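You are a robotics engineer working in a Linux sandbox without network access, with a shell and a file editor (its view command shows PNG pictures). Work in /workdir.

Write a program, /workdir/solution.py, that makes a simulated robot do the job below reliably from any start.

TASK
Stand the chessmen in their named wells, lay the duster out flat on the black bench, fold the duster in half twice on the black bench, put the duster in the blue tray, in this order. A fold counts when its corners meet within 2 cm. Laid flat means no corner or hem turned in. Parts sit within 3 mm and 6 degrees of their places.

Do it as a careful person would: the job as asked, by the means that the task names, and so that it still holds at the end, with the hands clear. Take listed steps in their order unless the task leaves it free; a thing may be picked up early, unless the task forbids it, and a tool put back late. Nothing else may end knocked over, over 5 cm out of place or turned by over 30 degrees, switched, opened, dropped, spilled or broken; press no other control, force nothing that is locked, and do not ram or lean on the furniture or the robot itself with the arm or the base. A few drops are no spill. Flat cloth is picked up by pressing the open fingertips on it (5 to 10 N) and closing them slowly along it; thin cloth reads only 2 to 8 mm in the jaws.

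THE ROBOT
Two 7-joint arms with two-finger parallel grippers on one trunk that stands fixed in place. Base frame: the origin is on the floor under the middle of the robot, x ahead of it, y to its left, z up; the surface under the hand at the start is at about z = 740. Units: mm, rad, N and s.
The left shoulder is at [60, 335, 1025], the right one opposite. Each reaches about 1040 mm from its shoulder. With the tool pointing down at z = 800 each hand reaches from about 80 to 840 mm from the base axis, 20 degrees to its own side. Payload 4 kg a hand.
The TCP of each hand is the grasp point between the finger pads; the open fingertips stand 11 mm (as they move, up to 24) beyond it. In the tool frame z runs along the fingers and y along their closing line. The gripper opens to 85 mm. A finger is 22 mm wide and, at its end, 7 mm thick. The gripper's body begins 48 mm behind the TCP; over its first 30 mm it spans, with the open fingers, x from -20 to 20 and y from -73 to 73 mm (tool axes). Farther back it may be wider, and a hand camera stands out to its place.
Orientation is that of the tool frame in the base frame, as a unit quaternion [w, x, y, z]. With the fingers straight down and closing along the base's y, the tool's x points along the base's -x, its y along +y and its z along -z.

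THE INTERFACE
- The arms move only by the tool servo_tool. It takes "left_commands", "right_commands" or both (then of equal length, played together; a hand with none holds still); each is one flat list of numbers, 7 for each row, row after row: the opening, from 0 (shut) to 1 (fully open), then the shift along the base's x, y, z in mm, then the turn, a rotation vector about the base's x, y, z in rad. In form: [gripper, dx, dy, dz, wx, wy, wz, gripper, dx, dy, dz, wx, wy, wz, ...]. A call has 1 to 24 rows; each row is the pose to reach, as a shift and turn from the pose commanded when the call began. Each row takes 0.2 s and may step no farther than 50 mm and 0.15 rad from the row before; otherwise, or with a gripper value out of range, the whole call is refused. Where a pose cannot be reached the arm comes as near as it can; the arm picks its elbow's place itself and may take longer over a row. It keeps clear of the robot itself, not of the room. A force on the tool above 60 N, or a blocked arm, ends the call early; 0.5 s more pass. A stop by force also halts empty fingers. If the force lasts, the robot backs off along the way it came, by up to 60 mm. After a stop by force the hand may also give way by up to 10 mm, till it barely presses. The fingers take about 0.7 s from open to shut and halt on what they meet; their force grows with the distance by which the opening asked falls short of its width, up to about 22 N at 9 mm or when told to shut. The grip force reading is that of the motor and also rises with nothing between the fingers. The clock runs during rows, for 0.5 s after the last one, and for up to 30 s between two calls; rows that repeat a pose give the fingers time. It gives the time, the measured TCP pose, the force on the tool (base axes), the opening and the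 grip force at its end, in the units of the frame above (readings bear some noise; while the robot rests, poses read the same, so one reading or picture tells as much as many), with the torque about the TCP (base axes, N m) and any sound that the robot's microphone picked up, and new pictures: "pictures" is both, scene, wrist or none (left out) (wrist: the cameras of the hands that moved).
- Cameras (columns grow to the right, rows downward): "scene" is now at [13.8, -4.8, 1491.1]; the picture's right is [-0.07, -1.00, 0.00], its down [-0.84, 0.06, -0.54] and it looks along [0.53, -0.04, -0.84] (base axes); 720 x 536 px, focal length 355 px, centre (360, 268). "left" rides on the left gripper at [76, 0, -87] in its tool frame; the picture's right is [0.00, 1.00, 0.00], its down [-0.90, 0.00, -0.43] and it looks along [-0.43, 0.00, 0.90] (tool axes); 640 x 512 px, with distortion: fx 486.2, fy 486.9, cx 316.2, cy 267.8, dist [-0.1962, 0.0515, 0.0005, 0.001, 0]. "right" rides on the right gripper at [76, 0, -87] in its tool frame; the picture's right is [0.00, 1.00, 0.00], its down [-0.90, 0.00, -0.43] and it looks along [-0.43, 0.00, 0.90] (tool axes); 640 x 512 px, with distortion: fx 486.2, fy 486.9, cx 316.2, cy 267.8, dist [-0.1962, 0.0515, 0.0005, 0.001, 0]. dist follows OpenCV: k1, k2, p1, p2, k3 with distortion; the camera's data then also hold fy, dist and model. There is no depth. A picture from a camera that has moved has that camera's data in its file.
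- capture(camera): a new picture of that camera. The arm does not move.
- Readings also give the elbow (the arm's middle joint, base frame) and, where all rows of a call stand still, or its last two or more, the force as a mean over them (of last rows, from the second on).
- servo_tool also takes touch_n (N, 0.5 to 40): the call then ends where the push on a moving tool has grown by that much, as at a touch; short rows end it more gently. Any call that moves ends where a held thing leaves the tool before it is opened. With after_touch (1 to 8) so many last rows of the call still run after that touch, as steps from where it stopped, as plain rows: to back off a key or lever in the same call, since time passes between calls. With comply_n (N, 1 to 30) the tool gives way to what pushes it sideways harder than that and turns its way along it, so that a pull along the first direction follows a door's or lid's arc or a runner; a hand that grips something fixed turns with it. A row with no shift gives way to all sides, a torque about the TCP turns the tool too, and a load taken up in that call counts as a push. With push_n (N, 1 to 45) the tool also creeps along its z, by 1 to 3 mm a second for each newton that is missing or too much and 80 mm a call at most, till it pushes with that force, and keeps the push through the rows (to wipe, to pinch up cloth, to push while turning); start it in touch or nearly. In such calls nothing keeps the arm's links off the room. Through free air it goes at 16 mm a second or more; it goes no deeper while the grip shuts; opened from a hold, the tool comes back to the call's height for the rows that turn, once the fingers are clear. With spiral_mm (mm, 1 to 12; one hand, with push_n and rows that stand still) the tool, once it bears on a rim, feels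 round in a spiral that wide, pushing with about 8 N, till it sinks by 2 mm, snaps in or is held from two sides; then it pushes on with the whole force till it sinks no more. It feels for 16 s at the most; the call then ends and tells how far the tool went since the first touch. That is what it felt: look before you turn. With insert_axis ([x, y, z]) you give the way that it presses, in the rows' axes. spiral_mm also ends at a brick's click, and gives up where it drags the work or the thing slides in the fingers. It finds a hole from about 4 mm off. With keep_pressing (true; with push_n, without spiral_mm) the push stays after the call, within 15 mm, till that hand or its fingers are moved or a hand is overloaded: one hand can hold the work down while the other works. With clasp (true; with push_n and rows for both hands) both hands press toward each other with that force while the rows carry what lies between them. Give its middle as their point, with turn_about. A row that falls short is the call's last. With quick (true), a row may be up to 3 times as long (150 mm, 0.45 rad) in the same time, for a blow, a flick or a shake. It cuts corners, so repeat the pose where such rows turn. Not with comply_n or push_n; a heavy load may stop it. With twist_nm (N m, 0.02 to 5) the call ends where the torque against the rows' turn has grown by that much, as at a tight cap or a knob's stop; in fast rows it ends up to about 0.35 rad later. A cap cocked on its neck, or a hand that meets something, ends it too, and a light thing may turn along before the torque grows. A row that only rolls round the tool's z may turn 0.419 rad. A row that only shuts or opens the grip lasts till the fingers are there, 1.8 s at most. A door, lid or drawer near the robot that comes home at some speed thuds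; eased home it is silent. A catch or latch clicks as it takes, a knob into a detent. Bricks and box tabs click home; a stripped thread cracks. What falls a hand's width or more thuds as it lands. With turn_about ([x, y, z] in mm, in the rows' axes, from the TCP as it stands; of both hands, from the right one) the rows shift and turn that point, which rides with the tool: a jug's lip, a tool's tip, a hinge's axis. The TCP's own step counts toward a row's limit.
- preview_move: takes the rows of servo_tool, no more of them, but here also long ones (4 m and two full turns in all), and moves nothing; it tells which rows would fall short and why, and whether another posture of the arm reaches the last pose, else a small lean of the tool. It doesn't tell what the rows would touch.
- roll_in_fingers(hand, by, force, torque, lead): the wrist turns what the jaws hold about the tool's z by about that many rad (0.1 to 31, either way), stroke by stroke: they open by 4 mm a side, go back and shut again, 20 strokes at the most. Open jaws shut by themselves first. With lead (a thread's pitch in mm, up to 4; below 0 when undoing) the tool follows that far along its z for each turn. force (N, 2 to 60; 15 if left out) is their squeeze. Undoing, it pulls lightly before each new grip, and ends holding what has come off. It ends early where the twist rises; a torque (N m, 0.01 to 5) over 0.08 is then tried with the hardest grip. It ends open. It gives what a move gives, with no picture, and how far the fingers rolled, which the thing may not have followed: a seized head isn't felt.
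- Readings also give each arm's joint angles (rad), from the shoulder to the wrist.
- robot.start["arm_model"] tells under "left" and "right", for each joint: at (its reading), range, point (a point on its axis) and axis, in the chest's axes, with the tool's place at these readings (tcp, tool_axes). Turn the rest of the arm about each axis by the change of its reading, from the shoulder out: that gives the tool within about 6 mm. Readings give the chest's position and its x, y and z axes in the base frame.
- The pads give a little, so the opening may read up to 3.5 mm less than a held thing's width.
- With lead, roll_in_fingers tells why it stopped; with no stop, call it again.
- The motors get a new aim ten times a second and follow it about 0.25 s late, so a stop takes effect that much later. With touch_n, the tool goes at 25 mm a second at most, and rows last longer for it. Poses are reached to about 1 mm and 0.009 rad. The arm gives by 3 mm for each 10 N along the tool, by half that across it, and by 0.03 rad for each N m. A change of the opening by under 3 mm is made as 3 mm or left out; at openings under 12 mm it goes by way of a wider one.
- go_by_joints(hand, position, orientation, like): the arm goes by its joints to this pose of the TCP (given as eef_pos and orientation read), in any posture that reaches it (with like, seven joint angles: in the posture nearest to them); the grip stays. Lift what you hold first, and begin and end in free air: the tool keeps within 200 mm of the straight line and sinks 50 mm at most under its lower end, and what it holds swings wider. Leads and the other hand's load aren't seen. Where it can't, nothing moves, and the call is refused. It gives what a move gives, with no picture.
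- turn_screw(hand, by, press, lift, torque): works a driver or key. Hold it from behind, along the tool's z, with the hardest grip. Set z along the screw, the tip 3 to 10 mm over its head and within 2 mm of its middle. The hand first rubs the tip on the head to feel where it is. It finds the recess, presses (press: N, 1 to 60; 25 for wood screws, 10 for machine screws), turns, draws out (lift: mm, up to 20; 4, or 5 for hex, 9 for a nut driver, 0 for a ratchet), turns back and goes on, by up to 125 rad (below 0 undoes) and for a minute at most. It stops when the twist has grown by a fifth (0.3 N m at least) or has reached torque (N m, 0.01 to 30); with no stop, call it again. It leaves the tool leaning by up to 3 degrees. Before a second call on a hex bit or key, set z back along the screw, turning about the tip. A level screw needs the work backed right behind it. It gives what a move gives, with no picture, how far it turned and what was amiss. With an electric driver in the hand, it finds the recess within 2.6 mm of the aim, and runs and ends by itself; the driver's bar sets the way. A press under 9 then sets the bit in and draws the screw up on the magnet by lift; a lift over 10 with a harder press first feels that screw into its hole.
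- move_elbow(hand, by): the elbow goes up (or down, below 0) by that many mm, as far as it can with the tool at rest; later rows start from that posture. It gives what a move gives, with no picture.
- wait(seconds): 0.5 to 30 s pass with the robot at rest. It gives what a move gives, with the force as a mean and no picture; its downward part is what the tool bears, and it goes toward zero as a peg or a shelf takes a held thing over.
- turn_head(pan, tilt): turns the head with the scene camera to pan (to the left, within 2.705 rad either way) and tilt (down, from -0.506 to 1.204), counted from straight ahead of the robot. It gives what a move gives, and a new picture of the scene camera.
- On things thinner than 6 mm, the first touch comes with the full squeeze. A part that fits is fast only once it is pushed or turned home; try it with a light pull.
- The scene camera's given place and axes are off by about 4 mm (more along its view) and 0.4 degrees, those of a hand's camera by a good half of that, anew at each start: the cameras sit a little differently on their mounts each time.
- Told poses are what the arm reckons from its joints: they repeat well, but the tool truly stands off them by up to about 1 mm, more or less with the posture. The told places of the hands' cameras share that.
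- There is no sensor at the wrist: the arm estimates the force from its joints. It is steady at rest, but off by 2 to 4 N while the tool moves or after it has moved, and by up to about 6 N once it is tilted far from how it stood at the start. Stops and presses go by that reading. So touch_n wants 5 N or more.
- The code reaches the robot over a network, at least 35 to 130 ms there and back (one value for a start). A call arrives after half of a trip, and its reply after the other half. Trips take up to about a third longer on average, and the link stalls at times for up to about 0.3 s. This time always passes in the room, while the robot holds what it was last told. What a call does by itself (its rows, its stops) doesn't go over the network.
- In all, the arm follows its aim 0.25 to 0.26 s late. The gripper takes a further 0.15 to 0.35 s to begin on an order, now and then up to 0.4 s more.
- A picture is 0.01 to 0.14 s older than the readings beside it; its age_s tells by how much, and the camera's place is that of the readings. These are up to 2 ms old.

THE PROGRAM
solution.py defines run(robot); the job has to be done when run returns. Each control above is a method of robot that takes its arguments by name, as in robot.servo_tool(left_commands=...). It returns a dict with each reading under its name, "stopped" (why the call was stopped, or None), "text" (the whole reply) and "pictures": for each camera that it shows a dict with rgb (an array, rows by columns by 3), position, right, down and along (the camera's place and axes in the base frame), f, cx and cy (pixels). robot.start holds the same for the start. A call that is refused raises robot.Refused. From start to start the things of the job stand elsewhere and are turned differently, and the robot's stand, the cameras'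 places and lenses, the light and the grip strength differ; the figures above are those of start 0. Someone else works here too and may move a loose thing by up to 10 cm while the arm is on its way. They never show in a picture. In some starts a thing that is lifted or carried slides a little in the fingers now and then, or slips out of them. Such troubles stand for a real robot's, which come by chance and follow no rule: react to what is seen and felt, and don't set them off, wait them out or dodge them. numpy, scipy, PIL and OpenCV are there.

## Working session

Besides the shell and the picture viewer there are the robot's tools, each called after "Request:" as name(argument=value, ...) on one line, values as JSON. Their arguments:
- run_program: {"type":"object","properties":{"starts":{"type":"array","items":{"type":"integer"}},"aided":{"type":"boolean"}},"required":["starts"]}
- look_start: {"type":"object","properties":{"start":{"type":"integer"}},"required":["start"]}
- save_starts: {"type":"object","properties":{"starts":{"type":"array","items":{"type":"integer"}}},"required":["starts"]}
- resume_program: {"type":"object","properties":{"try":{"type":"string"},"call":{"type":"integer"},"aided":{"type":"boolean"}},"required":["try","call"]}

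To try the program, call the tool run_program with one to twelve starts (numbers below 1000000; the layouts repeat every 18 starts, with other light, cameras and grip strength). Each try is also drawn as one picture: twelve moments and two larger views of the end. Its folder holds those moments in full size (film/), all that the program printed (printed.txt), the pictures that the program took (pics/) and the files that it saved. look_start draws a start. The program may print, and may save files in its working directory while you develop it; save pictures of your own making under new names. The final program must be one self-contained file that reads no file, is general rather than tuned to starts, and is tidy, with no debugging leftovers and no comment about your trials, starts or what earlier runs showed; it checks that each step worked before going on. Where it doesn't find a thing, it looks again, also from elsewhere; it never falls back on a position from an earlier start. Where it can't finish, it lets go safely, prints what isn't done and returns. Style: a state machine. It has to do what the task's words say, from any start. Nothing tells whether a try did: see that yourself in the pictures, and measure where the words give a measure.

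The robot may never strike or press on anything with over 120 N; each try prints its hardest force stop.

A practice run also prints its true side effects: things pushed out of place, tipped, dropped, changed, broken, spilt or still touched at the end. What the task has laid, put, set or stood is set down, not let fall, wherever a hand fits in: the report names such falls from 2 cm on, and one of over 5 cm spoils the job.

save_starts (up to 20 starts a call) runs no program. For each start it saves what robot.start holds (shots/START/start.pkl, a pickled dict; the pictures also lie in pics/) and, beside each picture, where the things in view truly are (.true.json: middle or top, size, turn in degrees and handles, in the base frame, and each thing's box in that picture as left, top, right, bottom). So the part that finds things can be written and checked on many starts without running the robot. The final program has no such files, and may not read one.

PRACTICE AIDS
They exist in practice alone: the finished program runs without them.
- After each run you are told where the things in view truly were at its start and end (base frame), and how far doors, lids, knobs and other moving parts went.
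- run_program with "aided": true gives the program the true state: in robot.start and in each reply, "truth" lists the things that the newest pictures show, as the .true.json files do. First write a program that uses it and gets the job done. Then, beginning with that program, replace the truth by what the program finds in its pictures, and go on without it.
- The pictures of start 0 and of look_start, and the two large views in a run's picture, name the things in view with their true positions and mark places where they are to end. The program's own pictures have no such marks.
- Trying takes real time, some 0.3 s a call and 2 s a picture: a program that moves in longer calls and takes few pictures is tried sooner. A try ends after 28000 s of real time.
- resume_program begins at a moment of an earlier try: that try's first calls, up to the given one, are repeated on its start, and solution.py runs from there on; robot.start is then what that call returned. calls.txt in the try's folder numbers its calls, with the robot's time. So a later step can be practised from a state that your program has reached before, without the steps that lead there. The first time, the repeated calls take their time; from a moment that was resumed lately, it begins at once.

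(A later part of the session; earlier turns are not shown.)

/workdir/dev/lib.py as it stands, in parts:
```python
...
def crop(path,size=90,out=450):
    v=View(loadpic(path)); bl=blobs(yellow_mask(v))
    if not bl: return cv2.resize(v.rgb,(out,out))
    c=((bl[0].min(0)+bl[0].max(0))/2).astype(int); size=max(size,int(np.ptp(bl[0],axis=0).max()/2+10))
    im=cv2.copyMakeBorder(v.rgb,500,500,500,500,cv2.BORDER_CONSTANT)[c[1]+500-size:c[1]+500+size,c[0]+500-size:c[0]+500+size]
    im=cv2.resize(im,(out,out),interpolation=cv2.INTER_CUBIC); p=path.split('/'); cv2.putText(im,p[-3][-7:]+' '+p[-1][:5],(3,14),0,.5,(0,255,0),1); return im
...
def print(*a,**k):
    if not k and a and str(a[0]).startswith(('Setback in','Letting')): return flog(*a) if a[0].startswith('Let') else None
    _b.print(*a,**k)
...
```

Request:
run_program(starts=[109,110,111,112,113,115,116,117,118,119,121,122], aided=false)

```text
start 109: the program ran to its end; ended at 1556 s after 856 calls; force stops 0; side effects: none; picture: runs/069_start109/film.png
truly, at the start (base frame, mm): cream show stand middle [482.0, 428.0, 752.0], turned 83.0 degrees; red bishop middle [292.0, 301.0, 771.0], turned -70.0 degrees; red queen middle [327.0, 248.0, 779.0], turned 150.0 degrees; red king middle [288.0, 354.0, 786.0], turned 15.0 degrees; red bishop middle [328.0, 465.0, 771.0], turned -138.0 degrees; red rook middle [274.0, 466.0, 766.0], turned -160.0 degrees; red knight middle [235.0, 94.0, 769.0], turned -56.0 degrees; red knight middle [518.0, 254.0, 769.0], turned 76.0 degrees; red rook middle [632.0, 320.0, 766.0], turned 74.0 degrees; duster middle [472.0, 161.0, 765.0], its own corners [[542.0, 131.0, 753.0], [495.0, 74.0, 741.0], [407.0, 148.0, 741.0], [489.0, 262.0, 747.0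]], 23% lying open; black bench top [610.0, 80.0, 740.0], turned -90.0 degrees; tray top [440.0, -280.0, 744.0], turned -90.0 degrees; blue tray middle [440.0, -280.0, 751.0], turned -90.0 degrees
truly, at the end (base frame, mm): cream show stand middle [482.0, 428.0, 752.0], turned 83.0 degrees; red bishop middle [456.0, 507.0, 787.0], turned -63.0 degrees; red queen middle [443.0, 408.0, 795.0], turned 157.0 degrees; red king middle [449.0, 457.0, 802.0], turned 83.0 degrees; red bishop middle [436.0, 358.0, 787.0], turned -116.0 degrees; red rook middle [492.0, 351.0, 782.0], turned 172.0 degrees; red knight middle [499.0, 402.0, 785.0], turned 82.0 degrees; red knight middle [505.0, 451.0, 785.0], turned 82.0 degrees; red rook middle [511.0, 500.0, 782.0], turned 84.0 degrees; duster middle [438.0, -279.0, 747.0], its own corners [[371.0, -210.0, 750.0], [365.0, -215.0, 746.0], [369.0, -206.0, 746.0], [371.0, -213.0, 745.0]], 26% lying open; black bench top [610.0, 80.0, 740.0], turned -90.0 degrees; tray top [440.0, -280.0, 744.0], turned -90.0 degrees; blue tray middle [440.0, -280.0, 751.0], turned -90.0 degrees
  258 s  Setback in choose: no chessman that is still wanted can be taken.
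  271 s  Setback in choose: no chessman that is still wanted can be taken.
  801 s  The duster lies flat.
  856 s  The duster lies folded once.
  923 s  The folds do not hold; the duster is laid out again.
 1324 s  The duster lies flat.
 1386 s  The duster lies folded once.
 1463 s  The duster lies folded twice.
 1525 s  The duster lies folded twice.
 1556 s  Done.

start 110: the program ran to its end; ended at 1024 s after 577 calls; force stops 0; side effects: none; picture: runs/069_start110/film.png
truly, at the start (base frame, mm): cream show stand middle [536.0, 348.0, 752.0], turned -153.0 degrees; red bishop middle [384.0, 375.0, 771.0], turned -88.0 degrees; red queen middle [285.0, 439.0, 779.0], turned -148.0 degrees; red king middle [308.0, 561.0, 786.0], turned -20.0 degrees; red bishop middle [270.0, 332.0, 771.0], turned 26.0 degrees; red rook middle [381.0, 543.0, 766.0], turned 86.0 degrees; red knight middle [494.0, 529.0, 769.0], turned -169.0 degrees; red knight middle [326.0, 343.0, 769.0], turned 58.0 degrees; red rook middle [386.0, 286.0, 766.0], turned -3.0 degrees; duster middle [566.0, 137.0, 760.0], its own corners [[603.0, 106.0, 741.0], [564.0, 43.0, 741.0], [525.0, 126.0, 773.0], [602.0, 208.0, 741.0]], 22% lying open; black bench top [610.0, 80.0, 740.0], turned -90.0 degrees; tray top [440.0, -280.0, 744.0], turned -90.0 degrees; blue tray middle [440.0, -280.0, 751.0], turned -90.0 degrees
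truly, at the end (base frame, mm): cream show stand middle [536.0, 348.0, 752.0], turned -153.0 degrees; red bishop middle [619.0, 351.0, 787.0], turned -91.0 degrees; red queen middle [575.0, 328.0, 795.0], turned -150.0 degrees; red king middle [530.0, 305.0, 802.0], turned 25.0 degrees; red bishop middle [487.0, 282.0, 787.0], turned 23.0 degrees; red rook middle [594.0, 400.0, 782.0], turned 119.0 degrees; red knight middle [548.0, 377.0, 785.0], turned -153.0 degrees; red knight middle [504.0, 355.0, 785.0], turned -152.0 degrees; red rook middle [460.0, 331.0, 782.0], turned 27.0 degrees; duster middle [438.0, -279.0, 747.0], its own corners [[370.0, -211.0, 747.0], [372.0, -215.0, 745.0], [369.0, -208.0, 746.0], [364.0, -218.0, 746.0]], 25% lying open; black bench top [610.0, 80.0, 740.0], turned -90.0 degrees; tray top [440.0, -280.0, 744.0], turned -90.0 degrees; blue tray middle [440.0, -280.0, 751.0], turned -90.0 degrees
  817 s  The duster lies flat.
  868 s  The duster lies folded once.
  936 s  The duster lies folded twice.
  996 s  The duster lies folded twice.
 1024 s  Done.

start 111: the program ran to its end; ended at 1040 s after 595 calls; force stops 0; side effects: none; picture: runs/069_start111/film.png
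truly, at the start (base frame, mm): cream show stand middle [526.0, 182.0, 752.0], turned 116.0 degrees; red bishop middle [283.0, 411.0, 771.0], turned -146.0 degrees; red queen middle [254.0, 169.0, 779.0], turned 90.0 degrees; red king middle [259.0, 304.0, 786.0], turned -106.0 degrees; red bishop middle [434.0, 387.0, 771.0], turned 100.0 degrees; red rook middle [515.0, 352.0, 766.0], turned -65.0 degrees; red knight middle [367.0, 273.0, 769.0], turned 167.0 degrees; red knight middle [385.0, 162.0, 769.0], turned 168.0 degrees; red rook middle [312.0, 143.0, 766.0], turned -15.0 degrees; duster middle [504.0, 5.0, 761.0], its own corners [[557.0, -25.0, 746.0], [511.0, -87.0, 741.0], [451.0, -9.0, 741.0], [544.0, 90.0, 766.0]], 20% lying open; black bench top [610.0, -20.0, 740.0], turned -90.0 degrees; tray top [440.0, -380.0, 744.0], turned -90.0 degrees; leaflet middle [800.0, 242.0, 873.0], turned -97.0 degrees; blue tray middle [440.0, -380.0, 751.0], turned -90.0 degrees
truly, at the end (base frame, mm): cream show stand middle [526.0, 182.0, 752.0], turned 116.0 degrees; red bishop middle [462.0, 235.0, 787.0], turned -150.0 degrees; red queen middle [505.0, 144.0, 795.0], turned 85.0 degrees; red king middle [484.0, 189.0, 802.0], turned -62.0 degrees; red bishop middle [527.0, 100.0, 787.0], turned 91.0 degrees; red rook middle [512.0, 258.0, 782.0], turned -64.0 degrees; red knight middle [555.0, 169.0, 785.0], turned 116.0 degrees; red knight middle [533.0, 214.0, 785.0], turned 116.0 degrees; red rook middle [578.0, 124.0, 782.0], turned 26.0 degrees; duster middle [437.0, -387.0, 747.0], its own corners [[368.0, -460.0, 749.0], [369.0, -457.0, 745.0], [375.0, -463.0, 745.0], [367.0, -452.0, 751.0]], 26% lying open; black bench top [610.0, -20.0,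 740.0], turned -90.0 degrees; tray top [440.0, -380.0, 744.0], turned -90.0 degrees; blue tray middle [440.0, -380.0, 751.0], turned -90.0 degrees
  786 s  The duster lies flat.
  836 s  The duster lies folded once.
  912 s  The duster lies folded twice.
  952 s  The duster lies folded twice.
 1014 s  The duster lies folded twice.
 1040 s  Done.

start 112: the program ran to its end; ended at 872 s after 510 calls; force stops 0; side effects: none; picture: runs/069_start112/film.png
truly, at the start (base frame, mm): cream show stand middle [535.0, 201.0, 752.0], turned -177.0 degrees; red bishop middle [250.0, 284.0, 771.0], turned 117.0 degrees; red queen middle [307.0, 286.0, 779.0], turned 48.0 degrees; red king middle [329.0, 574.0, 786.0], turned 127.0 degrees; red bishop middle [506.0, 364.0, 771.0], turned -146.0 degrees; red rook middle [487.0, 435.0, 766.0], turned -99.0 degrees; red knight middle [277.0, 188.0, 769.0], turned 129.0 degrees; red knight middle [354.0, 371.0, 769.0], turned 151.0 degrees; red rook middle [406.0, 438.0, 766.0], turned -169.0 degrees; duster middle [468.0, 36.0, 764.0], its own corners [[527.0, 18.0, 741.0], [520.0, -66.0, 741.0], [404.0, 53.0, 775.0], [442.0, 133.0, 773.0]], 20% lying open; black bench top [610.0, 30.0, 740.0], turned -90.0 degrees; tray top [440.0, -330.0, 744.0], turned -90.0 degrees; blue tray middle [440.0, -330.0, 751.0], turned -90.0 degrees; leaflet middle [833.0, 266.0, 873.0], turned -104.0 degrees
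truly, at the end (base frame, mm): cream show stand middle [535.0, 201.0, 752.0], turned -177.0 degrees; red bishop middle [462.0, 162.0, 787.0], turned 120.0 degrees; red queen middle [562.0, 167.0, 795.0], turned 50.0 degrees; red king middle [511.0, 164.0, 802.0], turned -178.0 degrees; red bishop middle [612.0, 169.0, 787.0], turned -143.0 degrees; red rook middle [460.0, 218.0, 782.0], turned -86.0 degrees; red knight middle [508.0, 220.0, 785.0], turned -177.0 degrees; red knight middle [558.0, 223.0, 785.0], turned -177.0 degrees; red rook middle [610.0, 225.0, 782.0], turned -176.0 degrees; duster middle [437.0, -325.0, 747.0], its own corners [[370.0, -253.0, 749.0], [371.0, -260.0, 749.0], [376.0, -249.0, 745.0], [371.0, -253.0, 745.0]], 26% lying open; black bench top [610.0, 30.0, 740.0], turned -90.0 degrees; tray top [440.0, -330.0, 744.0], turned -90.0 degrees; blue tray middle [440.0, -330.0, 751.0], turned -90.0 degrees
  620 s  The duster lies flat.
  666 s  The duster lies folded once.
  739 s  The duster lies folded twice.
  780 s  The duster lies folded twice.
  840 s  The duster lies folded twice.
  872 s  Done.

start 113: the program ran to its end; ended at 1412 s after 825 calls; force stops 0; side effects: none; picture: runs/069_start113/film.png
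truly, at the start (base frame, mm): cream show stand middle [583.0, 339.0, 752.0], turned 147.0 degrees; red bishop middle [361.0, 284.0, 771.0], turned 24.0 degrees; red queen middle [422.0, 173.0, 779.0], turned -86.0 degrees; red king middle [338.0, 146.0, 786.0], turned 42.0 degrees; red bishop middle [381.0, 434.0, 771.0], turned 147.0 degrees; red rook middle [358.0, 227.0, 766.0], turned 179.0 degrees; red knight middle [590.0, 150.0, 769.0], turned 57.0 degrees; red knight middle [511.0, 178.0, 769.0], turned 179.0 degrees; red rook middle [309.0, 203.0, 766.0], turned -95.0 degrees; duster middle [538.0, 21.0, 757.0], its own corners [[605.0, -20.0, 750.0], [531.0, -88.0, 741.0], [475.0, 25.0, 741.0], [574.0, 108.0, 741.0]], 22% lying open; black bench top [660.0, -20.0, 740.0], turned -90.0 degrees; tray top [490.0, -380.0, 744.0], turned -90.0 degrees; blue tray middle [490.0, -380.0, 751.0], turned -90.0 degrees; leaflet middle [884.0, 243.0, 873.0], turned -97.0 degrees
truly, at the end (base frame, mm): cream show stand middle [583.0, 339.0, 752.0], turned 147.0 degrees; red bishop middle [627.0, 269.0, 787.0], turned 21.0 degrees; red queen middle [584.0, 296.0, 795.0], turned -90.0 degrees; red king middle [543.0, 323.0, 802.0], turned -31.0 degrees; red bishop middle [500.0, 350.0, 787.0], turned 144.0 degrees; red rook middle [657.0, 315.0, 782.0], turned 144.0 degrees; red knight middle [572.0, 370.0, 785.0], turned 145.0 degrees; red knight middle [614.0, 343.0, 785.0], turned 147.0 degrees; red rook middle [531.0, 398.0, 782.0], turned -123.0 degrees; duster middle [487.0, -382.0, 747.0], its own corners [[416.0, -451.0, 753.0], [422.0, -451.0, 745.0], [420.0, -455.0, 746.0], [417.0, -448.0, 746.0]], 26% lying open; black bench top [660.0, -20.0,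 740.0], turned -90.0 degrees; tray top [490.0, -380.0, 744.0], turned -90.0 degrees; blue tray middle [490.0, -380.0, 751.0], turned -90.0 degrees
  185 s  Setback in seat: the bishop does not go into its well.
  275 s  Setback in take: the rook is not where it was.
  627 s  The duster lies flat.
  672 s  The duster lies folded once.
  733 s  The duster lies folded twice.
  798 s  The folds do not hold; the duster is laid out again.
 1093 s  The duster lies flat.
 1145 s  The folds do not hold; the duster is laid out again.
 1197 s  The duster lies flat.
 1255 s  The duster lies folded once.
 1327 s  The duster lies folded twice.
 1387 s  The duster lies folded twice.
 1412 s  Done.

start 115: the program ran to its end; ended at 893 s after 518 calls; force stops 0; side effects: none; picture: runs/069_start115/film.png
truly, at the start (base frame, mm): cream show stand middle [552.0, 364.0, 752.0], turned -156.0 degrees; red bishop middle [311.0, 402.0, 771.0], turned 77.0 degrees; red queen middle [526.0, 179.0, 779.0], turned 151.0 degrees; red king middle [375.0, 319.0, 786.0], turned 57.0 degrees; red bishop middle [324.0, 131.0, 771.0], turned 97.0 degrees; red rook middle [376.0, 421.0, 766.0], turned 127.0 degrees; red knight middle [421.0, 92.0, 769.0], turned 98.0 degrees; red knight middle [590.0, 197.0, 769.0], turned 94.0 degrees; red rook middle [385.0, 155.0, 766.0], turned 93.0 degrees; duster middle [537.0, -66.0, 763.0], its own corners [[577.0, -82.0, 747.0], [545.0, -154.0, 741.0], [491.0, -85.0, 741.0], [558.0, 34.0, 741.0]], 19% lying open; black bench top [660.0, -70.0, 740.0], turned -90.0 degrees; tray top [490.0, -430.0, 744.0], turned -90.0 degrees; leaflet middle [839.0, 207.0, 873.0], turned -76.0 degrees; blue tray middle [490.0, -430.0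, 751.0], turned -90.0 degrees
truly, at the end (base frame, mm): cream show stand middle [552.0, 364.0, 752.0], turned -156.0 degrees; red bishop middle [636.0, 363.0, 787.0], turned 71.0 degrees; red queen middle [590.0, 342.0, 795.0], turned 146.0 degrees; red king middle [544.0, 320.0, 802.0], turned 24.0 degrees; red bishop middle [498.0, 301.0, 787.0], turned 91.0 degrees; red rook middle [612.0, 414.0, 782.0], turned 114.0 degrees; red knight middle [520.0, 372.0, 785.0], turned -156.0 degrees; red knight middle [565.0, 392.0, 785.0], turned -155.0 degrees; red rook middle [476.0, 352.0, 782.0], turned 110.0 degrees; duster middle [487.0, -437.0, 747.0], its own corners [[421.0, -509.0, 751.0], [418.0, -506.0, 748.0], [419.0, -512.0, 746.0], [425.0, -508.0, 745.0]], 26% lying open; black bench top [660.0, -70.0, 740.0], turned -90.0 degrees; tray top [490.0, -430.0, 744.0], turned -90.0 degrees; blue tray middle [490.0, -430.0, 751.0], turned -90.0 degrees
  645 s  The duster lies flat.
  700 s  The duster lies folded once.
  771 s  The duster lies folded twice.
  808 s  The duster lies folded twice.
  867 s  The duster lies folded twice.
  893 s  Done.

start 116: the program ran to its end; ended at 781 s after 438 calls; force stops 0; side effects: none; picture: runs/069_start116/film.png
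truly, at the start (base frame, mm): cream show stand middle [599.0, 198.0, 752.0], turned -81.0 degrees; red bishop middle [391.0, 152.0, 771.0], turned -45.0 degrees; red queen middle [434.0, 259.0, 779.0], turned 155.0 degrees; red king middle [576.0, 386.0, 786.0], turned -28.0 degrees; red bishop middle [486.0, 199.0, 771.0], turned 180.0 degrees; red rook middle [346.0, 59.0, 766.0], turned -90.0 degrees; red knight middle [425.0, 537.0, 769.0], turned -39.0 degrees; red knight middle [359.0, 333.0, 769.0], turned 166.0 degrees; red rook middle [402.0, 410.0, 766.0], turned 26.0 degrees; duster middle [653.0, 35.0, 763.0], its own corners [[681.0, 6.0, 744.0], [651.0, -48.0, 741.0], [597.0, 9.0, 741.0], [681.0, 145.0, 760.0]], 18% lying open; black bench top [710.0, -20.0, 740.0], turned -90.0 degrees; tray top [540.0, -380.0, 744.0], turned -90.0 degrees; blue tray middle [540.0, -380.0, 751.0], turned -90.0 degrees
truly, at the end (base frame, mm): cream show stand middle [599.0, 198.0, 752.0], turned -81.0 degrees; red bishop middle [647.0, 129.0, 787.0], turned -51.0 degrees; red queen middle [630.0, 228.0, 795.0], turned 149.0 degrees; red king middle [638.0, 178.0, 802.0], turned -85.0 degrees; red bishop middle [623.0, 278.0, 787.0], turned 174.0 degrees; red rook middle [567.0, 269.0, 782.0], turned -81.0 degrees; red knight middle [575.0, 219.0, 785.0], turned -80.0 degrees; red knight middle [583.0, 169.0, 785.0], turned -81.0 degrees; red rook middle [590.0, 121.0, 782.0], turned 7.0 degrees; duster middle [537.0, -377.0, 747.0], its own corners [[469.0, -307.0, 746.0], [468.0, -308.0, 747.0], [467.0, -304.0, 748.0], [470.0, -311.0, 745.0]], 26% lying open; black bench top [710.0, -20.0, 740.0], turned -90.0 degrees; tray top [540.0, -380.0, 744.0], turned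 -90.0 degrees; blue tray middle [540.0, -380.0, 751.0], turned -90.0 degrees
  563 s  The duster lies flat.
  617 s  The duster lies folded once.
  698 s  The duster lies folded twice.
  752 s  The duster lies folded twice.
  781 s  Done.

start 117: the program ran to its end; ended at 1422 s after 747 calls; force stops 0; side effects: none; picture: runs/069_start117/film.png
truly, at the start (base frame, mm): cream show stand middle [606.0, 384.0, 752.0], turned 102.0 degrees; red bishop middle [561.0, 210.0, 771.0], turned 140.0 degrees; red queen middle [504.0, 190.0, 779.0], turned -166.0 degrees; red king middle [443.0, 491.0, 786.0], turned -154.0 degrees; red bishop middle [480.0, 419.0, 771.0], turned -158.0 degrees; red rook middle [338.0, 318.0, 766.0], turned 92.0 degrees; red knight middle [382.0, 205.0, 769.0], turned 85.0 degrees; red knight middle [294.0, 192.0, 769.0], turned 20.0 degrees; red rook middle [323.0, 542.0, 766.0], turned 6.0 degrees; duster middle [589.0, 49.0, 760.0], its own corners [[657.0, 11.0, 741.0], [589.0, -54.0, 741.0], [529.0, 66.0, 741.0], [620.0, 142.0, 741.0]], 22% lying open; black bench top [660.0, 30.0, 740.0], turned -90.0 degrees; tray top [490.0, -330.0, 744.0], turned -90.0 degrees
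truly, at the end (base frame, mm): cream show stand middle [606.0, 384.0, 752.0], turned 102.0 degrees; red bishop middle [555.0, 450.0, 787.0], turned 138.0 degrees; red queen middle [576.0, 352.0, 795.0], turned -169.0 degrees; red king middle [566.0, 400.0, 802.0], turned -72.0 degrees; red bishop middle [587.0, 302.0, 787.0], turned -160.0 degrees; red rook middle [610.0, 461.0, 782.0], turned 102.0 degrees; red knight middle [631.0, 365.0, 785.0], turned 102.0 degrees; red knight middle [620.0, 413.0, 785.0], turned 102.0 degrees; red rook middle [642.0, 314.0, 782.0], turned 13.0 degrees; duster middle [492.0, -334.0, 747.0], its own corners [[422.0, -404.0, 745.0], [434.0, -401.0, 745.0], [422.0, -405.0, 753.0], [420.0, -398.0, 745.0]], 26% lying open; black bench top [660.0, 30.0, 740.0], turned -90.0 degrees; tray top [490.0, -330.0, 744.0], turned -90.0 degrees; blue tray middle [490.0, -330.0, 751.0], turned -90.0 degrees
  581 s  The duster lies flat.
  629 s  The duster lies folded once.
  735 s  The folds do not hold; the duster is laid out again.
 1206 s  The duster lies flat.
 1265 s  The duster lies folded once.
 1336 s  The duster lies folded twice.
 1394 s  The duster lies folded twice.
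 1422 s  Done.

start 118: the program ran to its end; ended at 1084 s after 602 calls; force stops 0; side effects: none; picture: runs/069_start118/film.png
truly, at the start (base frame, mm): cream show stand middle [645.0, 318.0, 752.0], turned 180.0 degrees; red bishop middle [412.0, 392.0, 771.0], turned 2.0 degrees; red queen middle [506.0, 383.0, 779.0], turned 70.0 degrees; red king middle [460.0, 197.0, 786.0], turned 65.0 degrees; red bishop middle [368.0, 519.0, 771.0], turned 100.0 degrees; red rook middle [705.0, 491.0, 766.0], turned 147.0 degrees; red knight middle [600.0, 443.0, 769.0], turned -2.0 degrees; red knight middle [356.0, 406.0, 769.0], turned 142.0 degrees; red rook middle [438.0, 316.0, 766.0], turned -98.0 degrees; duster middle [616.0, 141.0, 761.0], its own corners [[672.0, 88.0, 743.0], [597.0, 54.0, 741.0], [575.0, 158.0, 761.0], [673.0, 214.0, 741.0]], 20% lying open; black bench top [710.0, 30.0, 740.0], turned -90.0 degrees; tray top [540.0, -330.0, 744.0], turned -90.0 degrees
truly, at the end (base frame, mm): cream show stand middle [645.0, 318.0, 752.0], turned 180.0 degrees; red bishop middle [720.0, 282.0, 787.0], turned -1.0 degrees; red queen middle [669.0, 282.0, 795.0], turned 70.0 degrees; red king middle [619.0, 283.0, 802.0], turned 2.0 degrees; red bishop middle [570.0, 283.0, 787.0], turned 100.0 degrees; red rook middle [571.0, 338.0, 782.0], turned 178.0 degrees; red knight middle [619.0, 339.0, 785.0], turned 180.0 degrees; red knight middle [669.0, 338.0, 785.0], turned 180.0 degrees; red rook middle [719.0, 338.0, 782.0], turned -90.0 degrees; duster middle [535.0, -323.0, 747.0], its own corners [[468.0, -249.0, 746.0], [467.0, -259.0, 747.0], [473.0, -250.0, 745.0], [469.0, -254.0, 745.0]], 26% lying open; black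 bench top [710.0, 30.0, 740.0], turned -90.0 degrees; tray top [540.0, -330.0, 744.0], turned -90.0 degrees; blue tray middle [540.0, -330.0, 751.0], turned -90.0 degrees
  821 s  The duster lies flat.
  873 s  The duster lies folded once.
  953 s  The duster lies folded twice.
 1000 s  The duster lies folded twice.
 1052 s  The duster lies folded twice.
 1084 s  Done.

start 119: the program ran to its end; ended at 1666 s after 909 calls; force stops 0; side effects: none; picture: runs/069_start119/film.png
truly, at the start (base frame, mm): cream show stand middle [668.0, 242.0, 752.0], turned -113.0 degrees; red bishop middle [418.0, 337.0, 771.0], turned -161.0 degrees; red queen middle [342.0, 102.0, 779.0], turned 44.0 degrees; red king middle [643.0, 499.0, 786.0], turned -56.0 degrees; red bishop middle [665.0, 435.0, 771.0], turned -117.0 degrees; red rook middle [425.0, 197.0, 766.0], turned -108.0 degrees; red knight middle [530.0, 220.0, 769.0], turned 25.0 degrees; red knight middle [372.0, 249.0, 769.0], turned 125.0 degrees; red rook middle [454.0, 275.0, 766.0], turned -80.0 degrees; duster middle [560.0, 65.0, 760.0], its own corners [[628.0, 61.0, 747.0], [612.0, -29.0, 741.0], [475.0, 43.0, 741.0], [548.0, 145.0, 773.0]], 25% lying open; black bench top [710.0, 30.0, 740.0], turned -90.0 degrees; tray top [540.0, -330.0, 744.0], turned -90.0 degrees; blue tray middle [540.0, -330.0, 751.0], turned -90.0 degrees
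truly, at the end (base frame, mm): cream show stand middle [668.0, 242.0, 752.0], turned -113.0 degrees; red bishop middle [731.0, 298.0, 787.0], turned -169.0 degrees; red queen middle [711.0, 251.0, 795.0], turned 36.0 degrees; red king middle [692.0, 205.0, 802.0], turned -111.0 degrees; red bishop middle [674.0, 160.0, 787.0], turned -124.0 degrees; red rook middle [622.0, 180.0, 782.0], turned -113.0 degrees; red knight middle [640.0, 227.0, 785.0], turned -113.0 degrees; red knight middle [659.0, 272.0, 785.0], turned -113.0 degrees; red rook middle [678.0, 319.0, 782.0], turned -113.0 degrees; duster middle [534.0, -326.0, 747.0], its own corners [[467.0, -254.0, 751.0], [467.0, -253.0, 746.0], [473.0, -251.0, 745.0], [466.0, -264.0, 754.0]], 26% lying open; black bench top [710.0, 30.0, 740.0], turned -90.0 degrees; tray top [540.0, -330.0, 744.0], turned -90.0 degrees; blue tray middle [540.0, -330.0, 751.0], turned -90.0 degrees
  502 s  The duster lies flat.
  554 s  The duster lies folded once.
  614 s  Setback in second_fold: the arch could not be gripped.
  653 s  The folds do not hold; the duster is laid out again.
  896 s  The duster lies flat.
  947 s  The duster lies folded once.
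 1026 s  The duster lies folded twice.
 1045 s  Setback in square_up: the fingers did not get all the layers.
 1087 s  The folds do not hold; the duster is laid out again.
 1376 s  The duster lies flat.
 1428 s  The duster lies folded once.
 1512 s  The duster lies folded twice.
 1548 s  The duster lies folded twice.
 1580 s  The duster lies folded twice.
 1635 s  The duster lies folded twice.
 1666 s  Done.

start 121: the program ran to its end; ended at 3958 s after 2019 calls; force stops 0; side effects: none; picture: runs/069_start121/film.png
truly, at the start (base frame, mm): cream show stand middle [572.0, 228.0, 752.0], turned 57.0 degrees; red bishop middle [320.0, 225.0, 771.0], turned -64.0 degrees; red queen middle [406.0, 294.0, 779.0], turned 115.0 degrees; red king middle [475.0, 495.0, 786.0], turned -113.0 degrees; red bishop middle [355.0, 356.0, 771.0], turned -10.0 degrees; red rook middle [350.0, 403.0, 766.0], turned 174.0 degrees; red knight middle [329.0, 545.0, 769.0], turned -161.0 degrees; red knight middle [347.0, 292.0, 769.0], turned 105.0 degrees; red rook middle [386.0, 226.0, 766.0], turned 137.0 degrees; duster middle [521.0, 106.0, 767.0], its own corners [[562.0, 75.0, 741.0], [521.0, 3.0, 741.0], [476.0, 95.0, 741.0], [539.0, 209.0, 765.0]], 21% lying open; black bench top [660.0, 30.0, 740.0], turned -90.0 degrees; tray top [490.0, -330.0, 744.0], turned -90.0 degrees; blue tray middle [490.0, -330.0, 751.0], turned -90.0 degrees
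truly, at the end (base frame, mm): cream show stand middle [572.0, 228.0, 752.0], turned 56.0 degrees; red bishop middle [583.0, 309.0, 787.0], turned -67.0 degrees; red queen middle [528.0, 226.0, 795.0], turned 112.0 degrees; red king middle [556.0, 268.0, 802.0], turned -124.0 degrees; red bishop middle [500.0, 186.0, 787.0], turned -13.0 degrees; red rook middle [630.0, 279.0, 782.0], turned 146.0 degrees; red knight middle [602.0, 239.0, 785.0], turned 56.0 degrees; red knight middle [574.0, 197.0, 785.0], turned 56.0 degrees; red rook middle [546.0, 154.0, 782.0], turned 149.0 degrees; duster middle [547.0, -26.0, 748.0], its own corners [[391.0, -47.0, 741.0], [625.0, 97.0, 749.0], [630.0, 95.0, 746.0], [637.0, -193.0, 741.0]], 56% lying open; black bench top [660.0, 30.0, 740.0], turned -90.0 degrees; tray top [469.0, -328.0, 744.0], turned -91.0 degrees; blue tray middle [469.0, -328.0, 751.0], turned -91.0 degrees
  327 s  Setback in take: the rook is not where it was.
  709 s  The duster lies flat.
  757 s  The duster lies folded once.
  829 s  The duster lies folded twice.
  892 s  The duster lies folded twice.
  950 s  The duster lies folded twice.
 1005 s  The duster lies folded twice.
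 1062 s  The duster lies folded twice.
 1119 s  The folds do not hold; the duster is laid out again.
 1934 s  The duster lies flat.
 1986 s  The duster lies folded once.
 2064 s  The duster lies folded twice.
 2103 s  The folds do not hold; the duster is laid out again.
 2540 s  The duster lies flat.
 2590 s  The folds do not hold; the duster is laid out again.
 3170 s  The duster lies flat.
 3222 s  The duster lies folded once.
 3292 s  The duster lies folded twice.
 3355 s  The folds do not hold; the duster is laid out again.
 3754 s  The duster lies flat.
 3806 s  The duster lies folded once.
 3845 s  Setback in second_fold: the arch could not be gripped.
 3884 s  The folds do not hold; the duster is laid out again.
 3958 s  Not done: the duster does not lie in the tray, laid flat and folded twice.

start 122: the program ran to its end; ended at 1154 s after 657 calls; force stops 0; side effects: none; picture: runs/069_start122/film.png
truly, at the start (base frame, mm): cream show stand middle [528.0, 270.0, 752.0], turned -31.0 degrees; red bishop middle [300.0, 388.0, 771.0], turned 55.0 degrees; red queen middle [305.0, 319.0, 779.0], turned -173.0 degrees; red king middle [559.0, 412.0, 786.0], turned -13.0 degrees; red bishop middle [287.0, 447.0, 771.0], turned 32.0 degrees; red rook middle [441.0, 477.0, 766.0], turned -168.0 degrees; red knight middle [285.0, 503.0, 769.0], turned 13.0 degrees; red knight middle [344.0, 243.0, 769.0], turned -154.0 degrees; red rook middle [248.0, 255.0, 766.0], turned 75.0 degrees; duster middle [458.0, 90.0, 760.0], its own corners [[526.0, 83.0, 742.0], [517.0, -7.0, 741.0], [399.0, 114.0, 742.0], [497.0, 204.0, 741.0]], 27% lying open; black bench top [610.0, 30.0, 740.0], turned -90.0 degrees; tray top [440.0, -330.0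, 744.0], turned -90.0 degrees; blue tray middle [440.0, -330.0, 751.0], turned -90.0 degrees
truly, at the end (base frame, mm): cream show stand middle [528.0, 270.0, 752.0], turned -31.0 degrees; red bishop middle [611.0, 262.0, 787.0], turned 54.0 degrees; red queen middle [526.0, 314.0, 795.0], turned -174.0 degrees; red king middle [569.0, 288.0, 802.0], turned -31.0 degrees; red bishop middle [483.0, 339.0, 787.0], turned 31.0 degrees; red rook middle [453.0, 292.0, 782.0], turned 148.0 degrees; red knight middle [498.0, 265.0, 785.0], turned -31.0 degrees; red knight middle [541.0, 240.0, 785.0], turned -31.0 degrees; red rook middle [583.0, 215.0, 782.0], turned 59.0 degrees; duster middle [434.0, -337.0, 747.0], its own corners [[365.0, -407.0, 746.0], [366.0, -408.0, 745.0], [371.0, -411.0, 745.0], [366.0, -400.0, 747.0]], 27% lying open; black bench top [610.0, 30.0, 740.0], turned -90.0 degrees; tray top [440.0, -330.0, 744.0], turned -90.0 degrees; blue tray middle [440.0, -330.0, 751.0], turned -90.0 degrees
  889 s  The duster lies flat.
  944 s  The duster lies folded once.
 1023 s  The duster lies folded twice.
 1062 s  The duster lies folded twice.
 1121 s  The duster lies folded twice.
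 1154 s  Done.
```

```bash
cd /workdir && ls runs/069_start121 runs/069_start121/film && md5sum solution.py && cp solution.py dev/solution_069.py && python3 - <<'E'
import numpy as np, itertools
ends={109:[[371,-210,750],[365,-215,746],[369,-206,746],[371,-213,745]],
110:[[370,-211,747],[372,-215,745],[369,-208,746],[364,-218,746]],
111:[[368,-460,749],[369,-457,745],[375,-463,745],[367,-452,751]],
112:[[370,-253,749],[371,-260,749],[376,-249,745],[371,-253,745]],
113:[[416,-451,753],[422,-451,745],[420,-455,746],[417,-448,746]],
115:[[421,-509,751],[418,-506,748],[419,-512,746],[425,-508,745]],
116:[[469,-307,746],[468,-308,747],[467,-304,748],[470,-311,745]],
117:[[422,-404,745],[434,-401,745],[422,-405,753],[420,-398,745]],
118:[[468,-249,746],[467,-259,747],[473,-250,745],[469,-254,745]],
119:[[467,-254,751],[467,-253,746],[473,-251,745],[466,-264,754]],
122:[[365,-407,746],[366,-408,745],[371,-411,745],[366,-400,747]]}
for k,c in ends.items():
    c=np.array(c,float); print(k, round(max(np.linalg.norm(a-b) for a,b in itertools.combinations(c,2)),1))
E
grep -n "WELLS" src/*.py | head -5
```

```text
runs/069_start121:
calls.txt
film
film.png
pics
printed.txt
solution.py

runs/069_start121/film:
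00_0s.png
01_97s.png
02_243s.png
03_556s.png
04_850s.png
05_1079s.png
06_1733s.png
07_2141s.png
08_2638s.png
09_3242s.png
10_3862s.png
11_3958s.png
a2d2c2cbdcd7c846823f2e9789ab4acd  solution.py
109 9.8
110 11.2
111 14.9
112 12.7
113 10.0
115 7.9
116 8.2
117 15.0
118 11.0
119 17.3
122 12.2
src/f_stand.py:5:WELLS = np.array([(x, y) for y in (36.0, -20.0) for x in (-75.0, -25.0, 25.0, 75.0)])
src/f_stand.py:54:    edges = edge_model(half, 5, WELLS)
src/f_stand.py:186:    matches = np.zeros((len(WELLS), len(names)))
src/f_stand.py:187:    for row, well in zip(matches, WELLS):
src/j_workplace.py:30:        return Man(KINDS[self.labels[well]], self.stand.place(WELLS[well], WELL_FLOOR), turn_z(self.stand.yaw))
```

View /workdir/runs/069_start121/film.png

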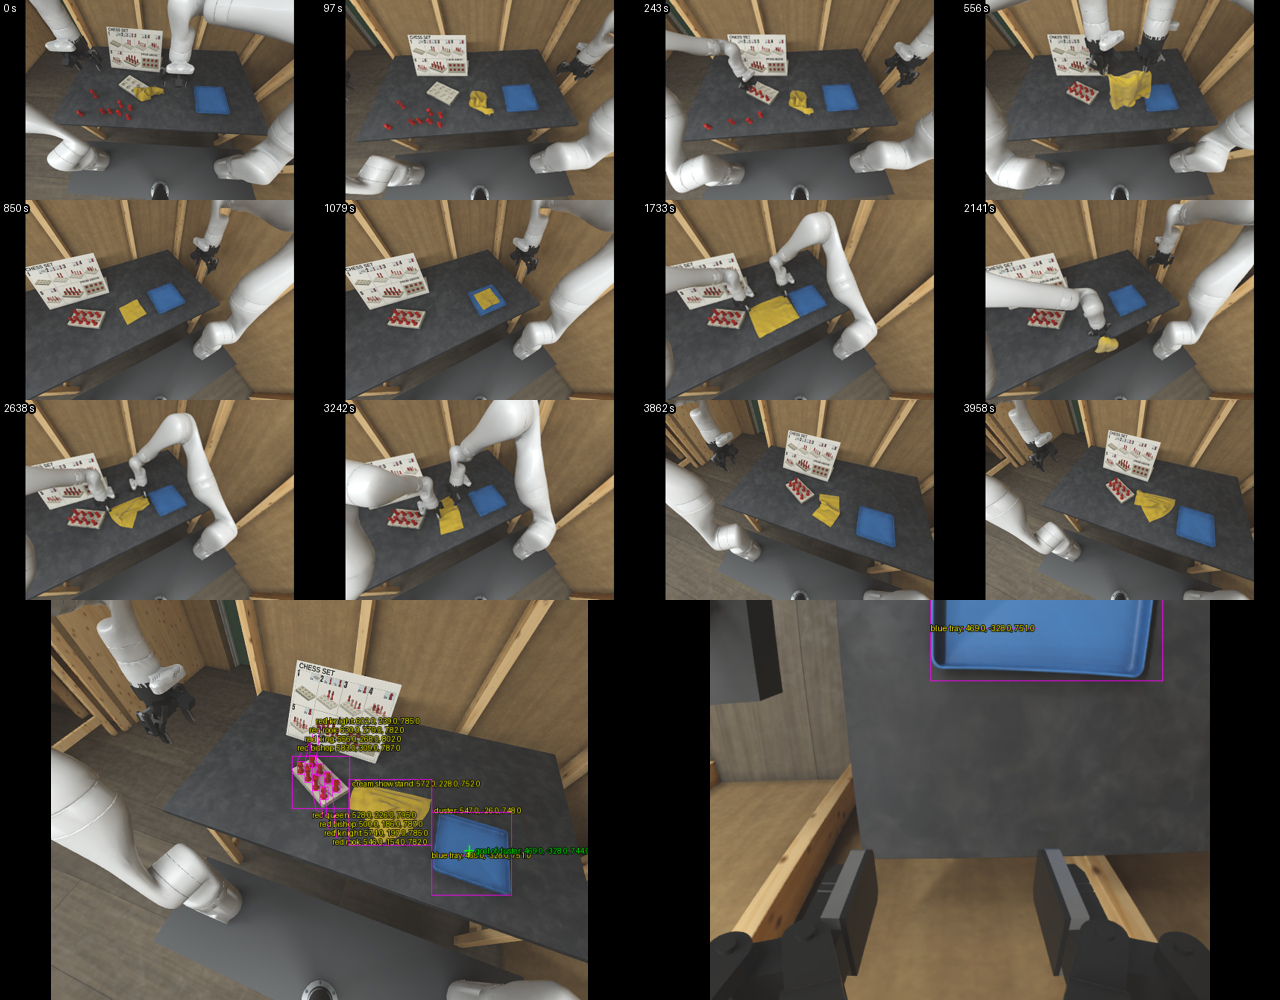

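View /workdir/runs/069_start119/film.png

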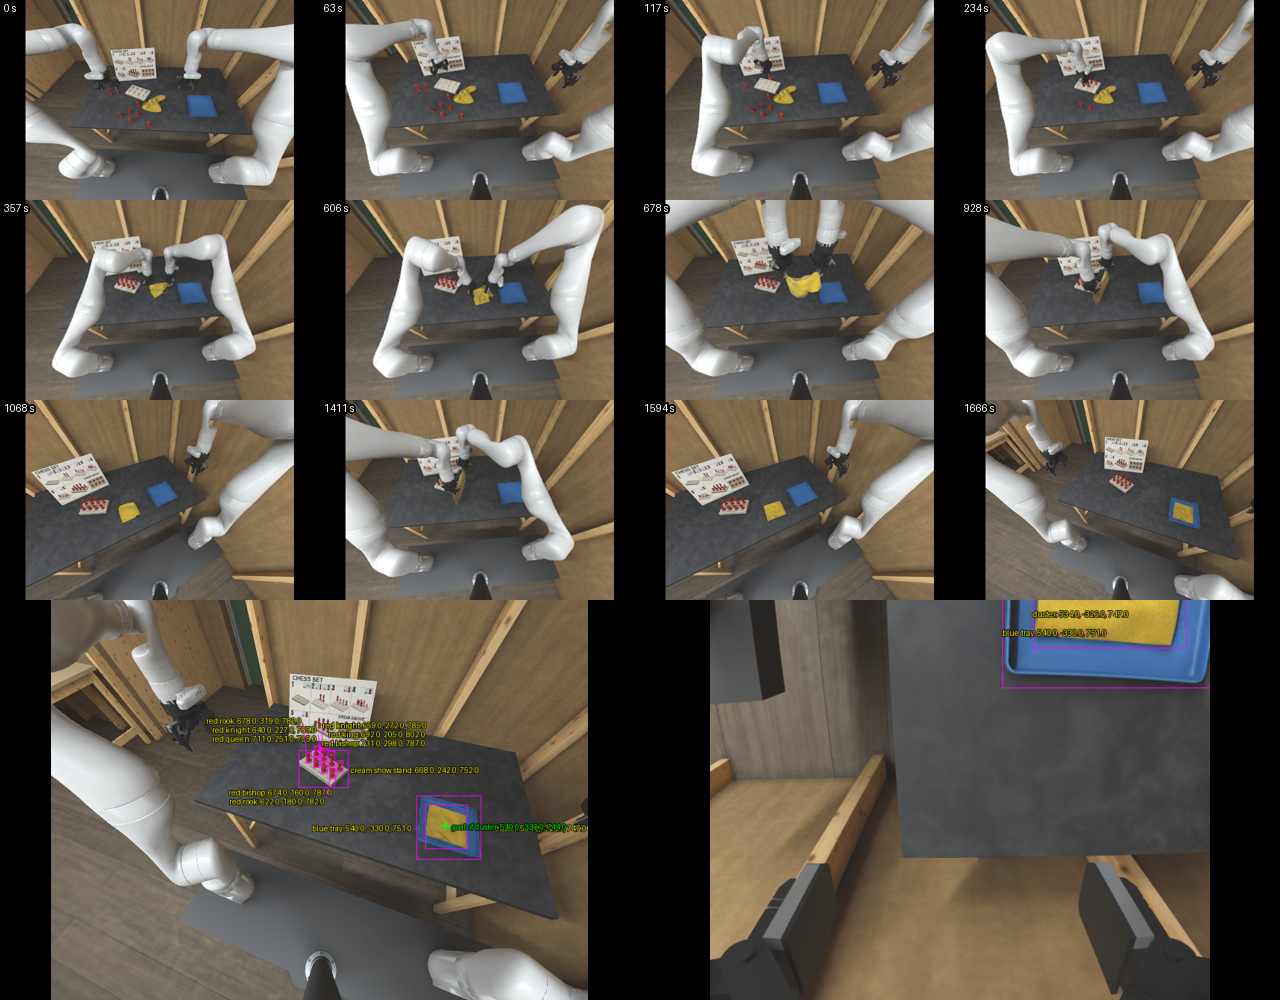

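```bash
cd /workdir && python3 - <<'E'
import numpy as np, glob
from PIL import Image, ImageDraw
W=np.array([(x,y) for y in (36.,-20.) for x in (-75.,-25.,25.,75.)])
# stand (x,y,yaw); bishop queen king bishop rook knight knight rook (x,y,yaw)
D={109:((482,428,83),[(456,507,-63),(443,408,157),(449,457,83),(436,358,-116),(492,351,172),(499,402,82),(505,451,82),(511,500,84)]),
110:((536,348,-153),[(619,351,-91),(575,328,-150),(530,305,25),(487,282,23),(594,400,119),(548,377,-153),(504,355,-152),(460,331,27)]),
111:((526,182,116),[(462,235,-150),(505,144,85),(484,189,-62),(527,100,91),(512,258,-64),(555,169,116),(533,214,116),(578,124,26)]),
112:((535,201,-177),[(462,162,120),(562,167,50),(511,164,-178),(612,169,-143),(460,218,-86),(508,220,-177),(558,223,-177),(610,225,-176)]),
113:((583,339,147),[(627,269,21),(584,296,-90),(543,323,-31),(500,350,144),(657,315,144),(572,370,145),(614,343,147),(531,398,-123)]),
115:((552,364,-156),[(636,363,71),(590,342,146),(544,320,24),(498,301,91),(612,414,114),(520,372,-156),(565,392,-155),(476,352,110)]),
116:((599,198,-81),[(647,129,-51),(630,228,149),(638,178,-85),(623,278,174),(567,269,-81),(575,219,-80),(583,169,-81),(590,121,7)]),
117:((606,384,102),[(555,450,138),(576,352,-169),(566,400,-72),(587,302,-160),(610,461,102),(631,365,102),(620,413,102),(642,314,13)]),
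118:((645,318,180),[(720,282,-1),(669,282,70),(619,283,2),(570,283,100),(571,338,178),(619,339,180),(669,338,180),(719,338,-90)]),
119:((668,242,-113),[(731,298,-169),(711,251,36),(692,205,-111),(674,160,-124),(622,180,-113),(640,227,-113),(659,272,-113),(678,319,-113)]),
121:((572,228,56),[(583,309,-67),(528,226,112),(556,268,-124),(500,186,-13),(630,279,146),(602,239,56),(574,197,56),(546,154,149)]),
122:((528,270,-31),[(611,262,54),(526,314,-174),(569,288,-31),(483,339,31),(453,292,148),(498,265,-31),(541,240,-31),(583,215,59)])}
N='B Q K B R N N R'.split()
for k,((sx,sy,a),men) in D.items():
    c,s=np.cos(np.radians(a)),np.sin(np.radians(a)); row=['?']*8; e=[]; t=[]
    for n,(x,y,yaw) in zip(N,men):
        p=np.array([c*(x-sx)+s*(y-sy),-s*(x-sx)+c*(y-sy)]); d=np.linalg.norm(W-p,axis=1); row[d.argmin()]=n; e.append(d.min())
        per={'K':180,'R':90,'N':360}.get(n)
        if per: t.append(f'{n}{(yaw-a+per/2)%per-per/2:+.0f}')
    print(k,''.join(row),'max off %.1f'%max(e),*t)
sheet=Image.new('RGB',(4*480,3*360))
for i,k in enumerate(D):
    f=sorted(glob.glob(f'runs/069_start{k}/film/*.png'))[-1]
    im=Image.open(f).convert('RGB'); w,h=im.size
    im=im.crop((int(.2*w),int(.15*h),int(.95*w),int(.9*h))).resize((480,360)); ImageDraw.Draw(im).text((4,4),str(k),fill='white')
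    sheet.paste(im,(i%4*480,i//4*360))
sheet.save('dev/ends_069.png')
E
cmp solution.py runs/069_start122/solution.py && echo same; grep -n "#" solution.py | grep -iE "start [0-9]|trial|tried|earlier run|debug"
```

```text
109 BQKBRNNR max off 1.3 K+0 R-1 N-1 N-1 R+1
110 BQKBRNNR max off 1.5 K-2 R+2 N+0 N+1 R+0
111 BQKBRNNR max off 1.8 K+2 R+0 N+0 N+0 R+0
112 BQKBRNNR max off 1.3 K-1 R+1 N+0 N+0 R+1
113 BQKBRNNR max off 1.4 K+2 R-3 N-2 N+0 R+0
115 BQKBRNNR max off 1.8 K+0 R+0 N+0 N+1 R-4
116 BQKBRNNR max off 1.2 K-4 R+0 N+1 N+0 R-2
117 BQKBRNNR max off 1.3 K+6 R+0 N+0 N+0 R+1
118 BQKBRNNR max off 1.4 K+2 R-2 N+0 N+0 R+0
119 BQKBRNNR max off 2.4 K+2 R+0 N+0 N+0 R+0
121 BQKBRNNR max off 1.7 K+0 R+0 N+0 N+0 R+3
122 BQKBRNNR max off 1.9 K+0 R-1 N+0 N+0 R+0
same
```

View /workdir/dev/ends_069.png

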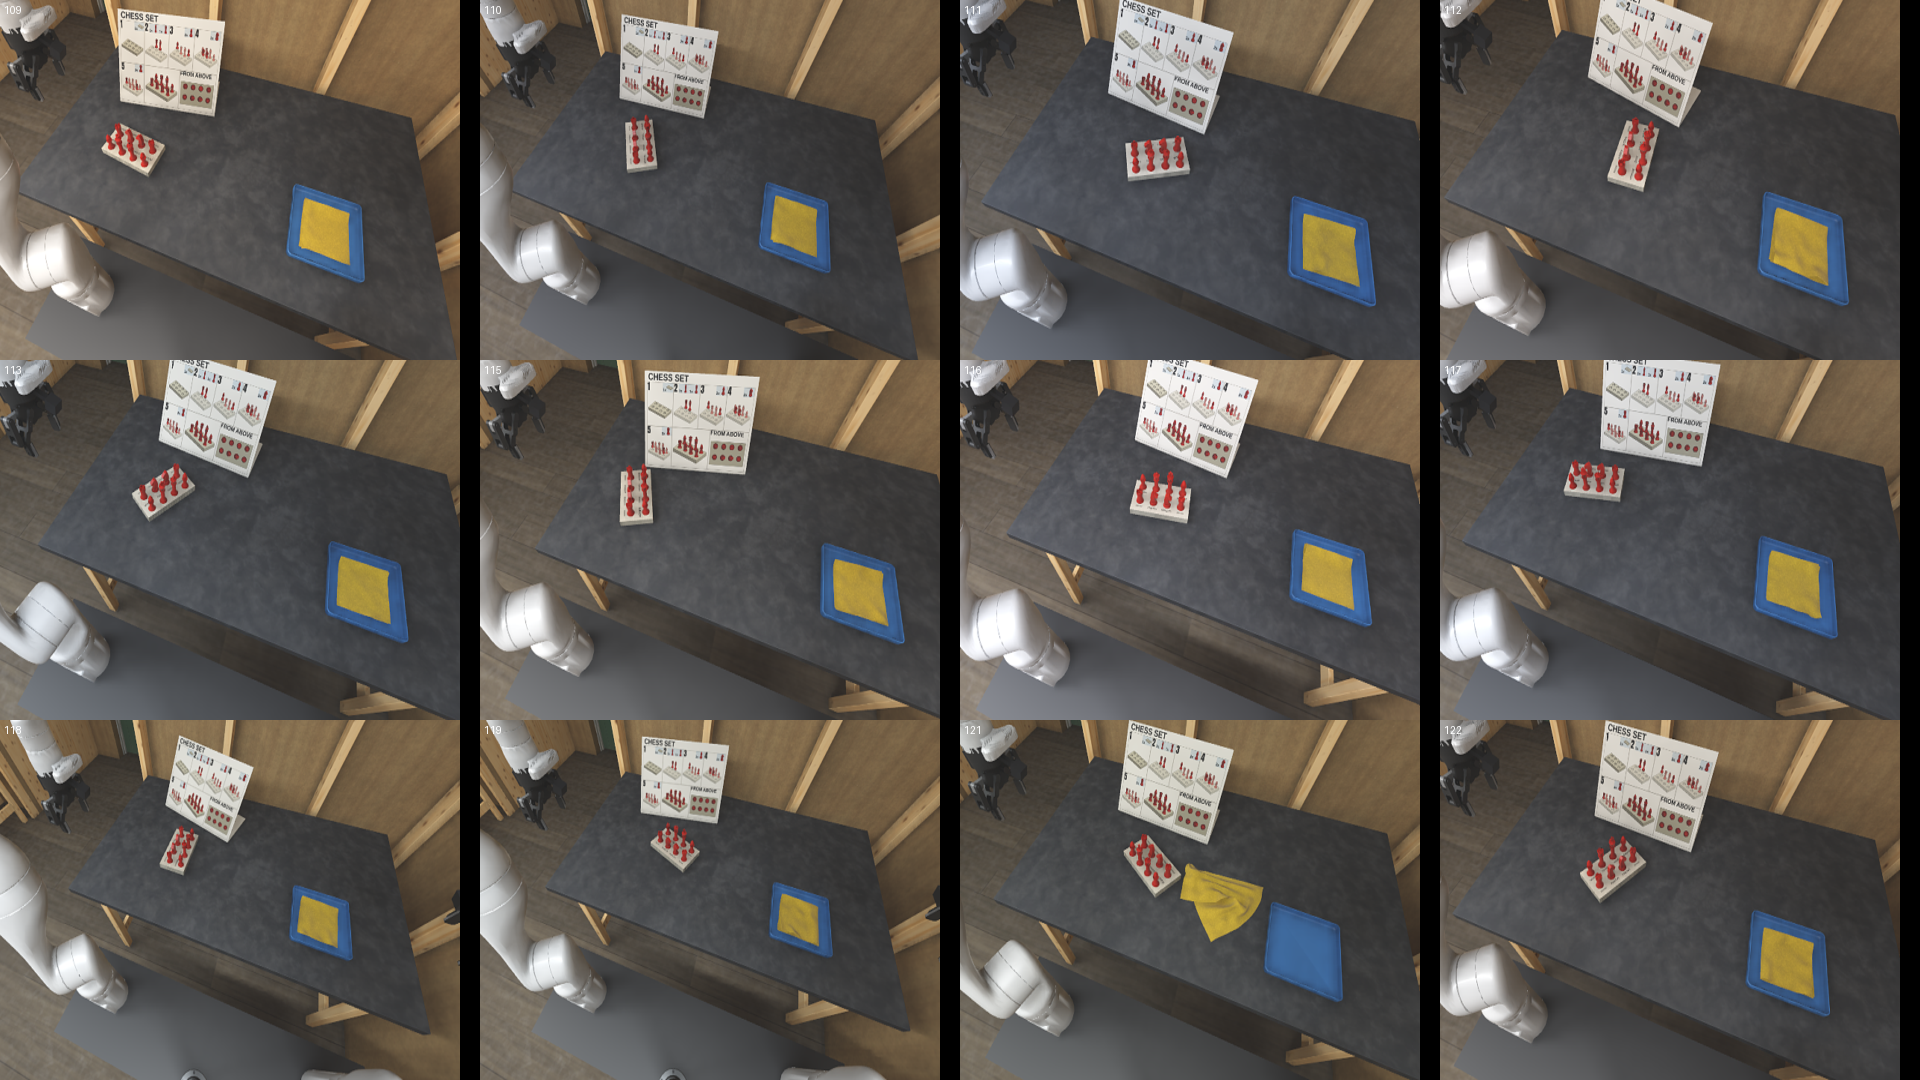

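```bash
cd /workdir && ls runs/069_start117 runs/069_start117/film; ls runs/069_start117/pics | grep -c true; ls runs/069_start117/pics | tail -4; cat runs/069_start117/printed.txt | tail -3
```

```text
runs/069_start117:
calls.txt
film
film.png
pics
printed.txt
solution.py

runs/069_start117/film:
00_0s.png
01_41s.png
02_91s.png
03_149s.png
04_233s.png
05_348s.png
06_565s.png
07_699s.png
08_871s.png
09_1074s.png
10_1323s.png
11_1422s.png
0
802_scene.json
802_scene.png
804_left.json
804_left.png
 1336 s  The duster lies folded twice.
 1394 s  The duster lies folded twice.
 1422 s  Done.
```

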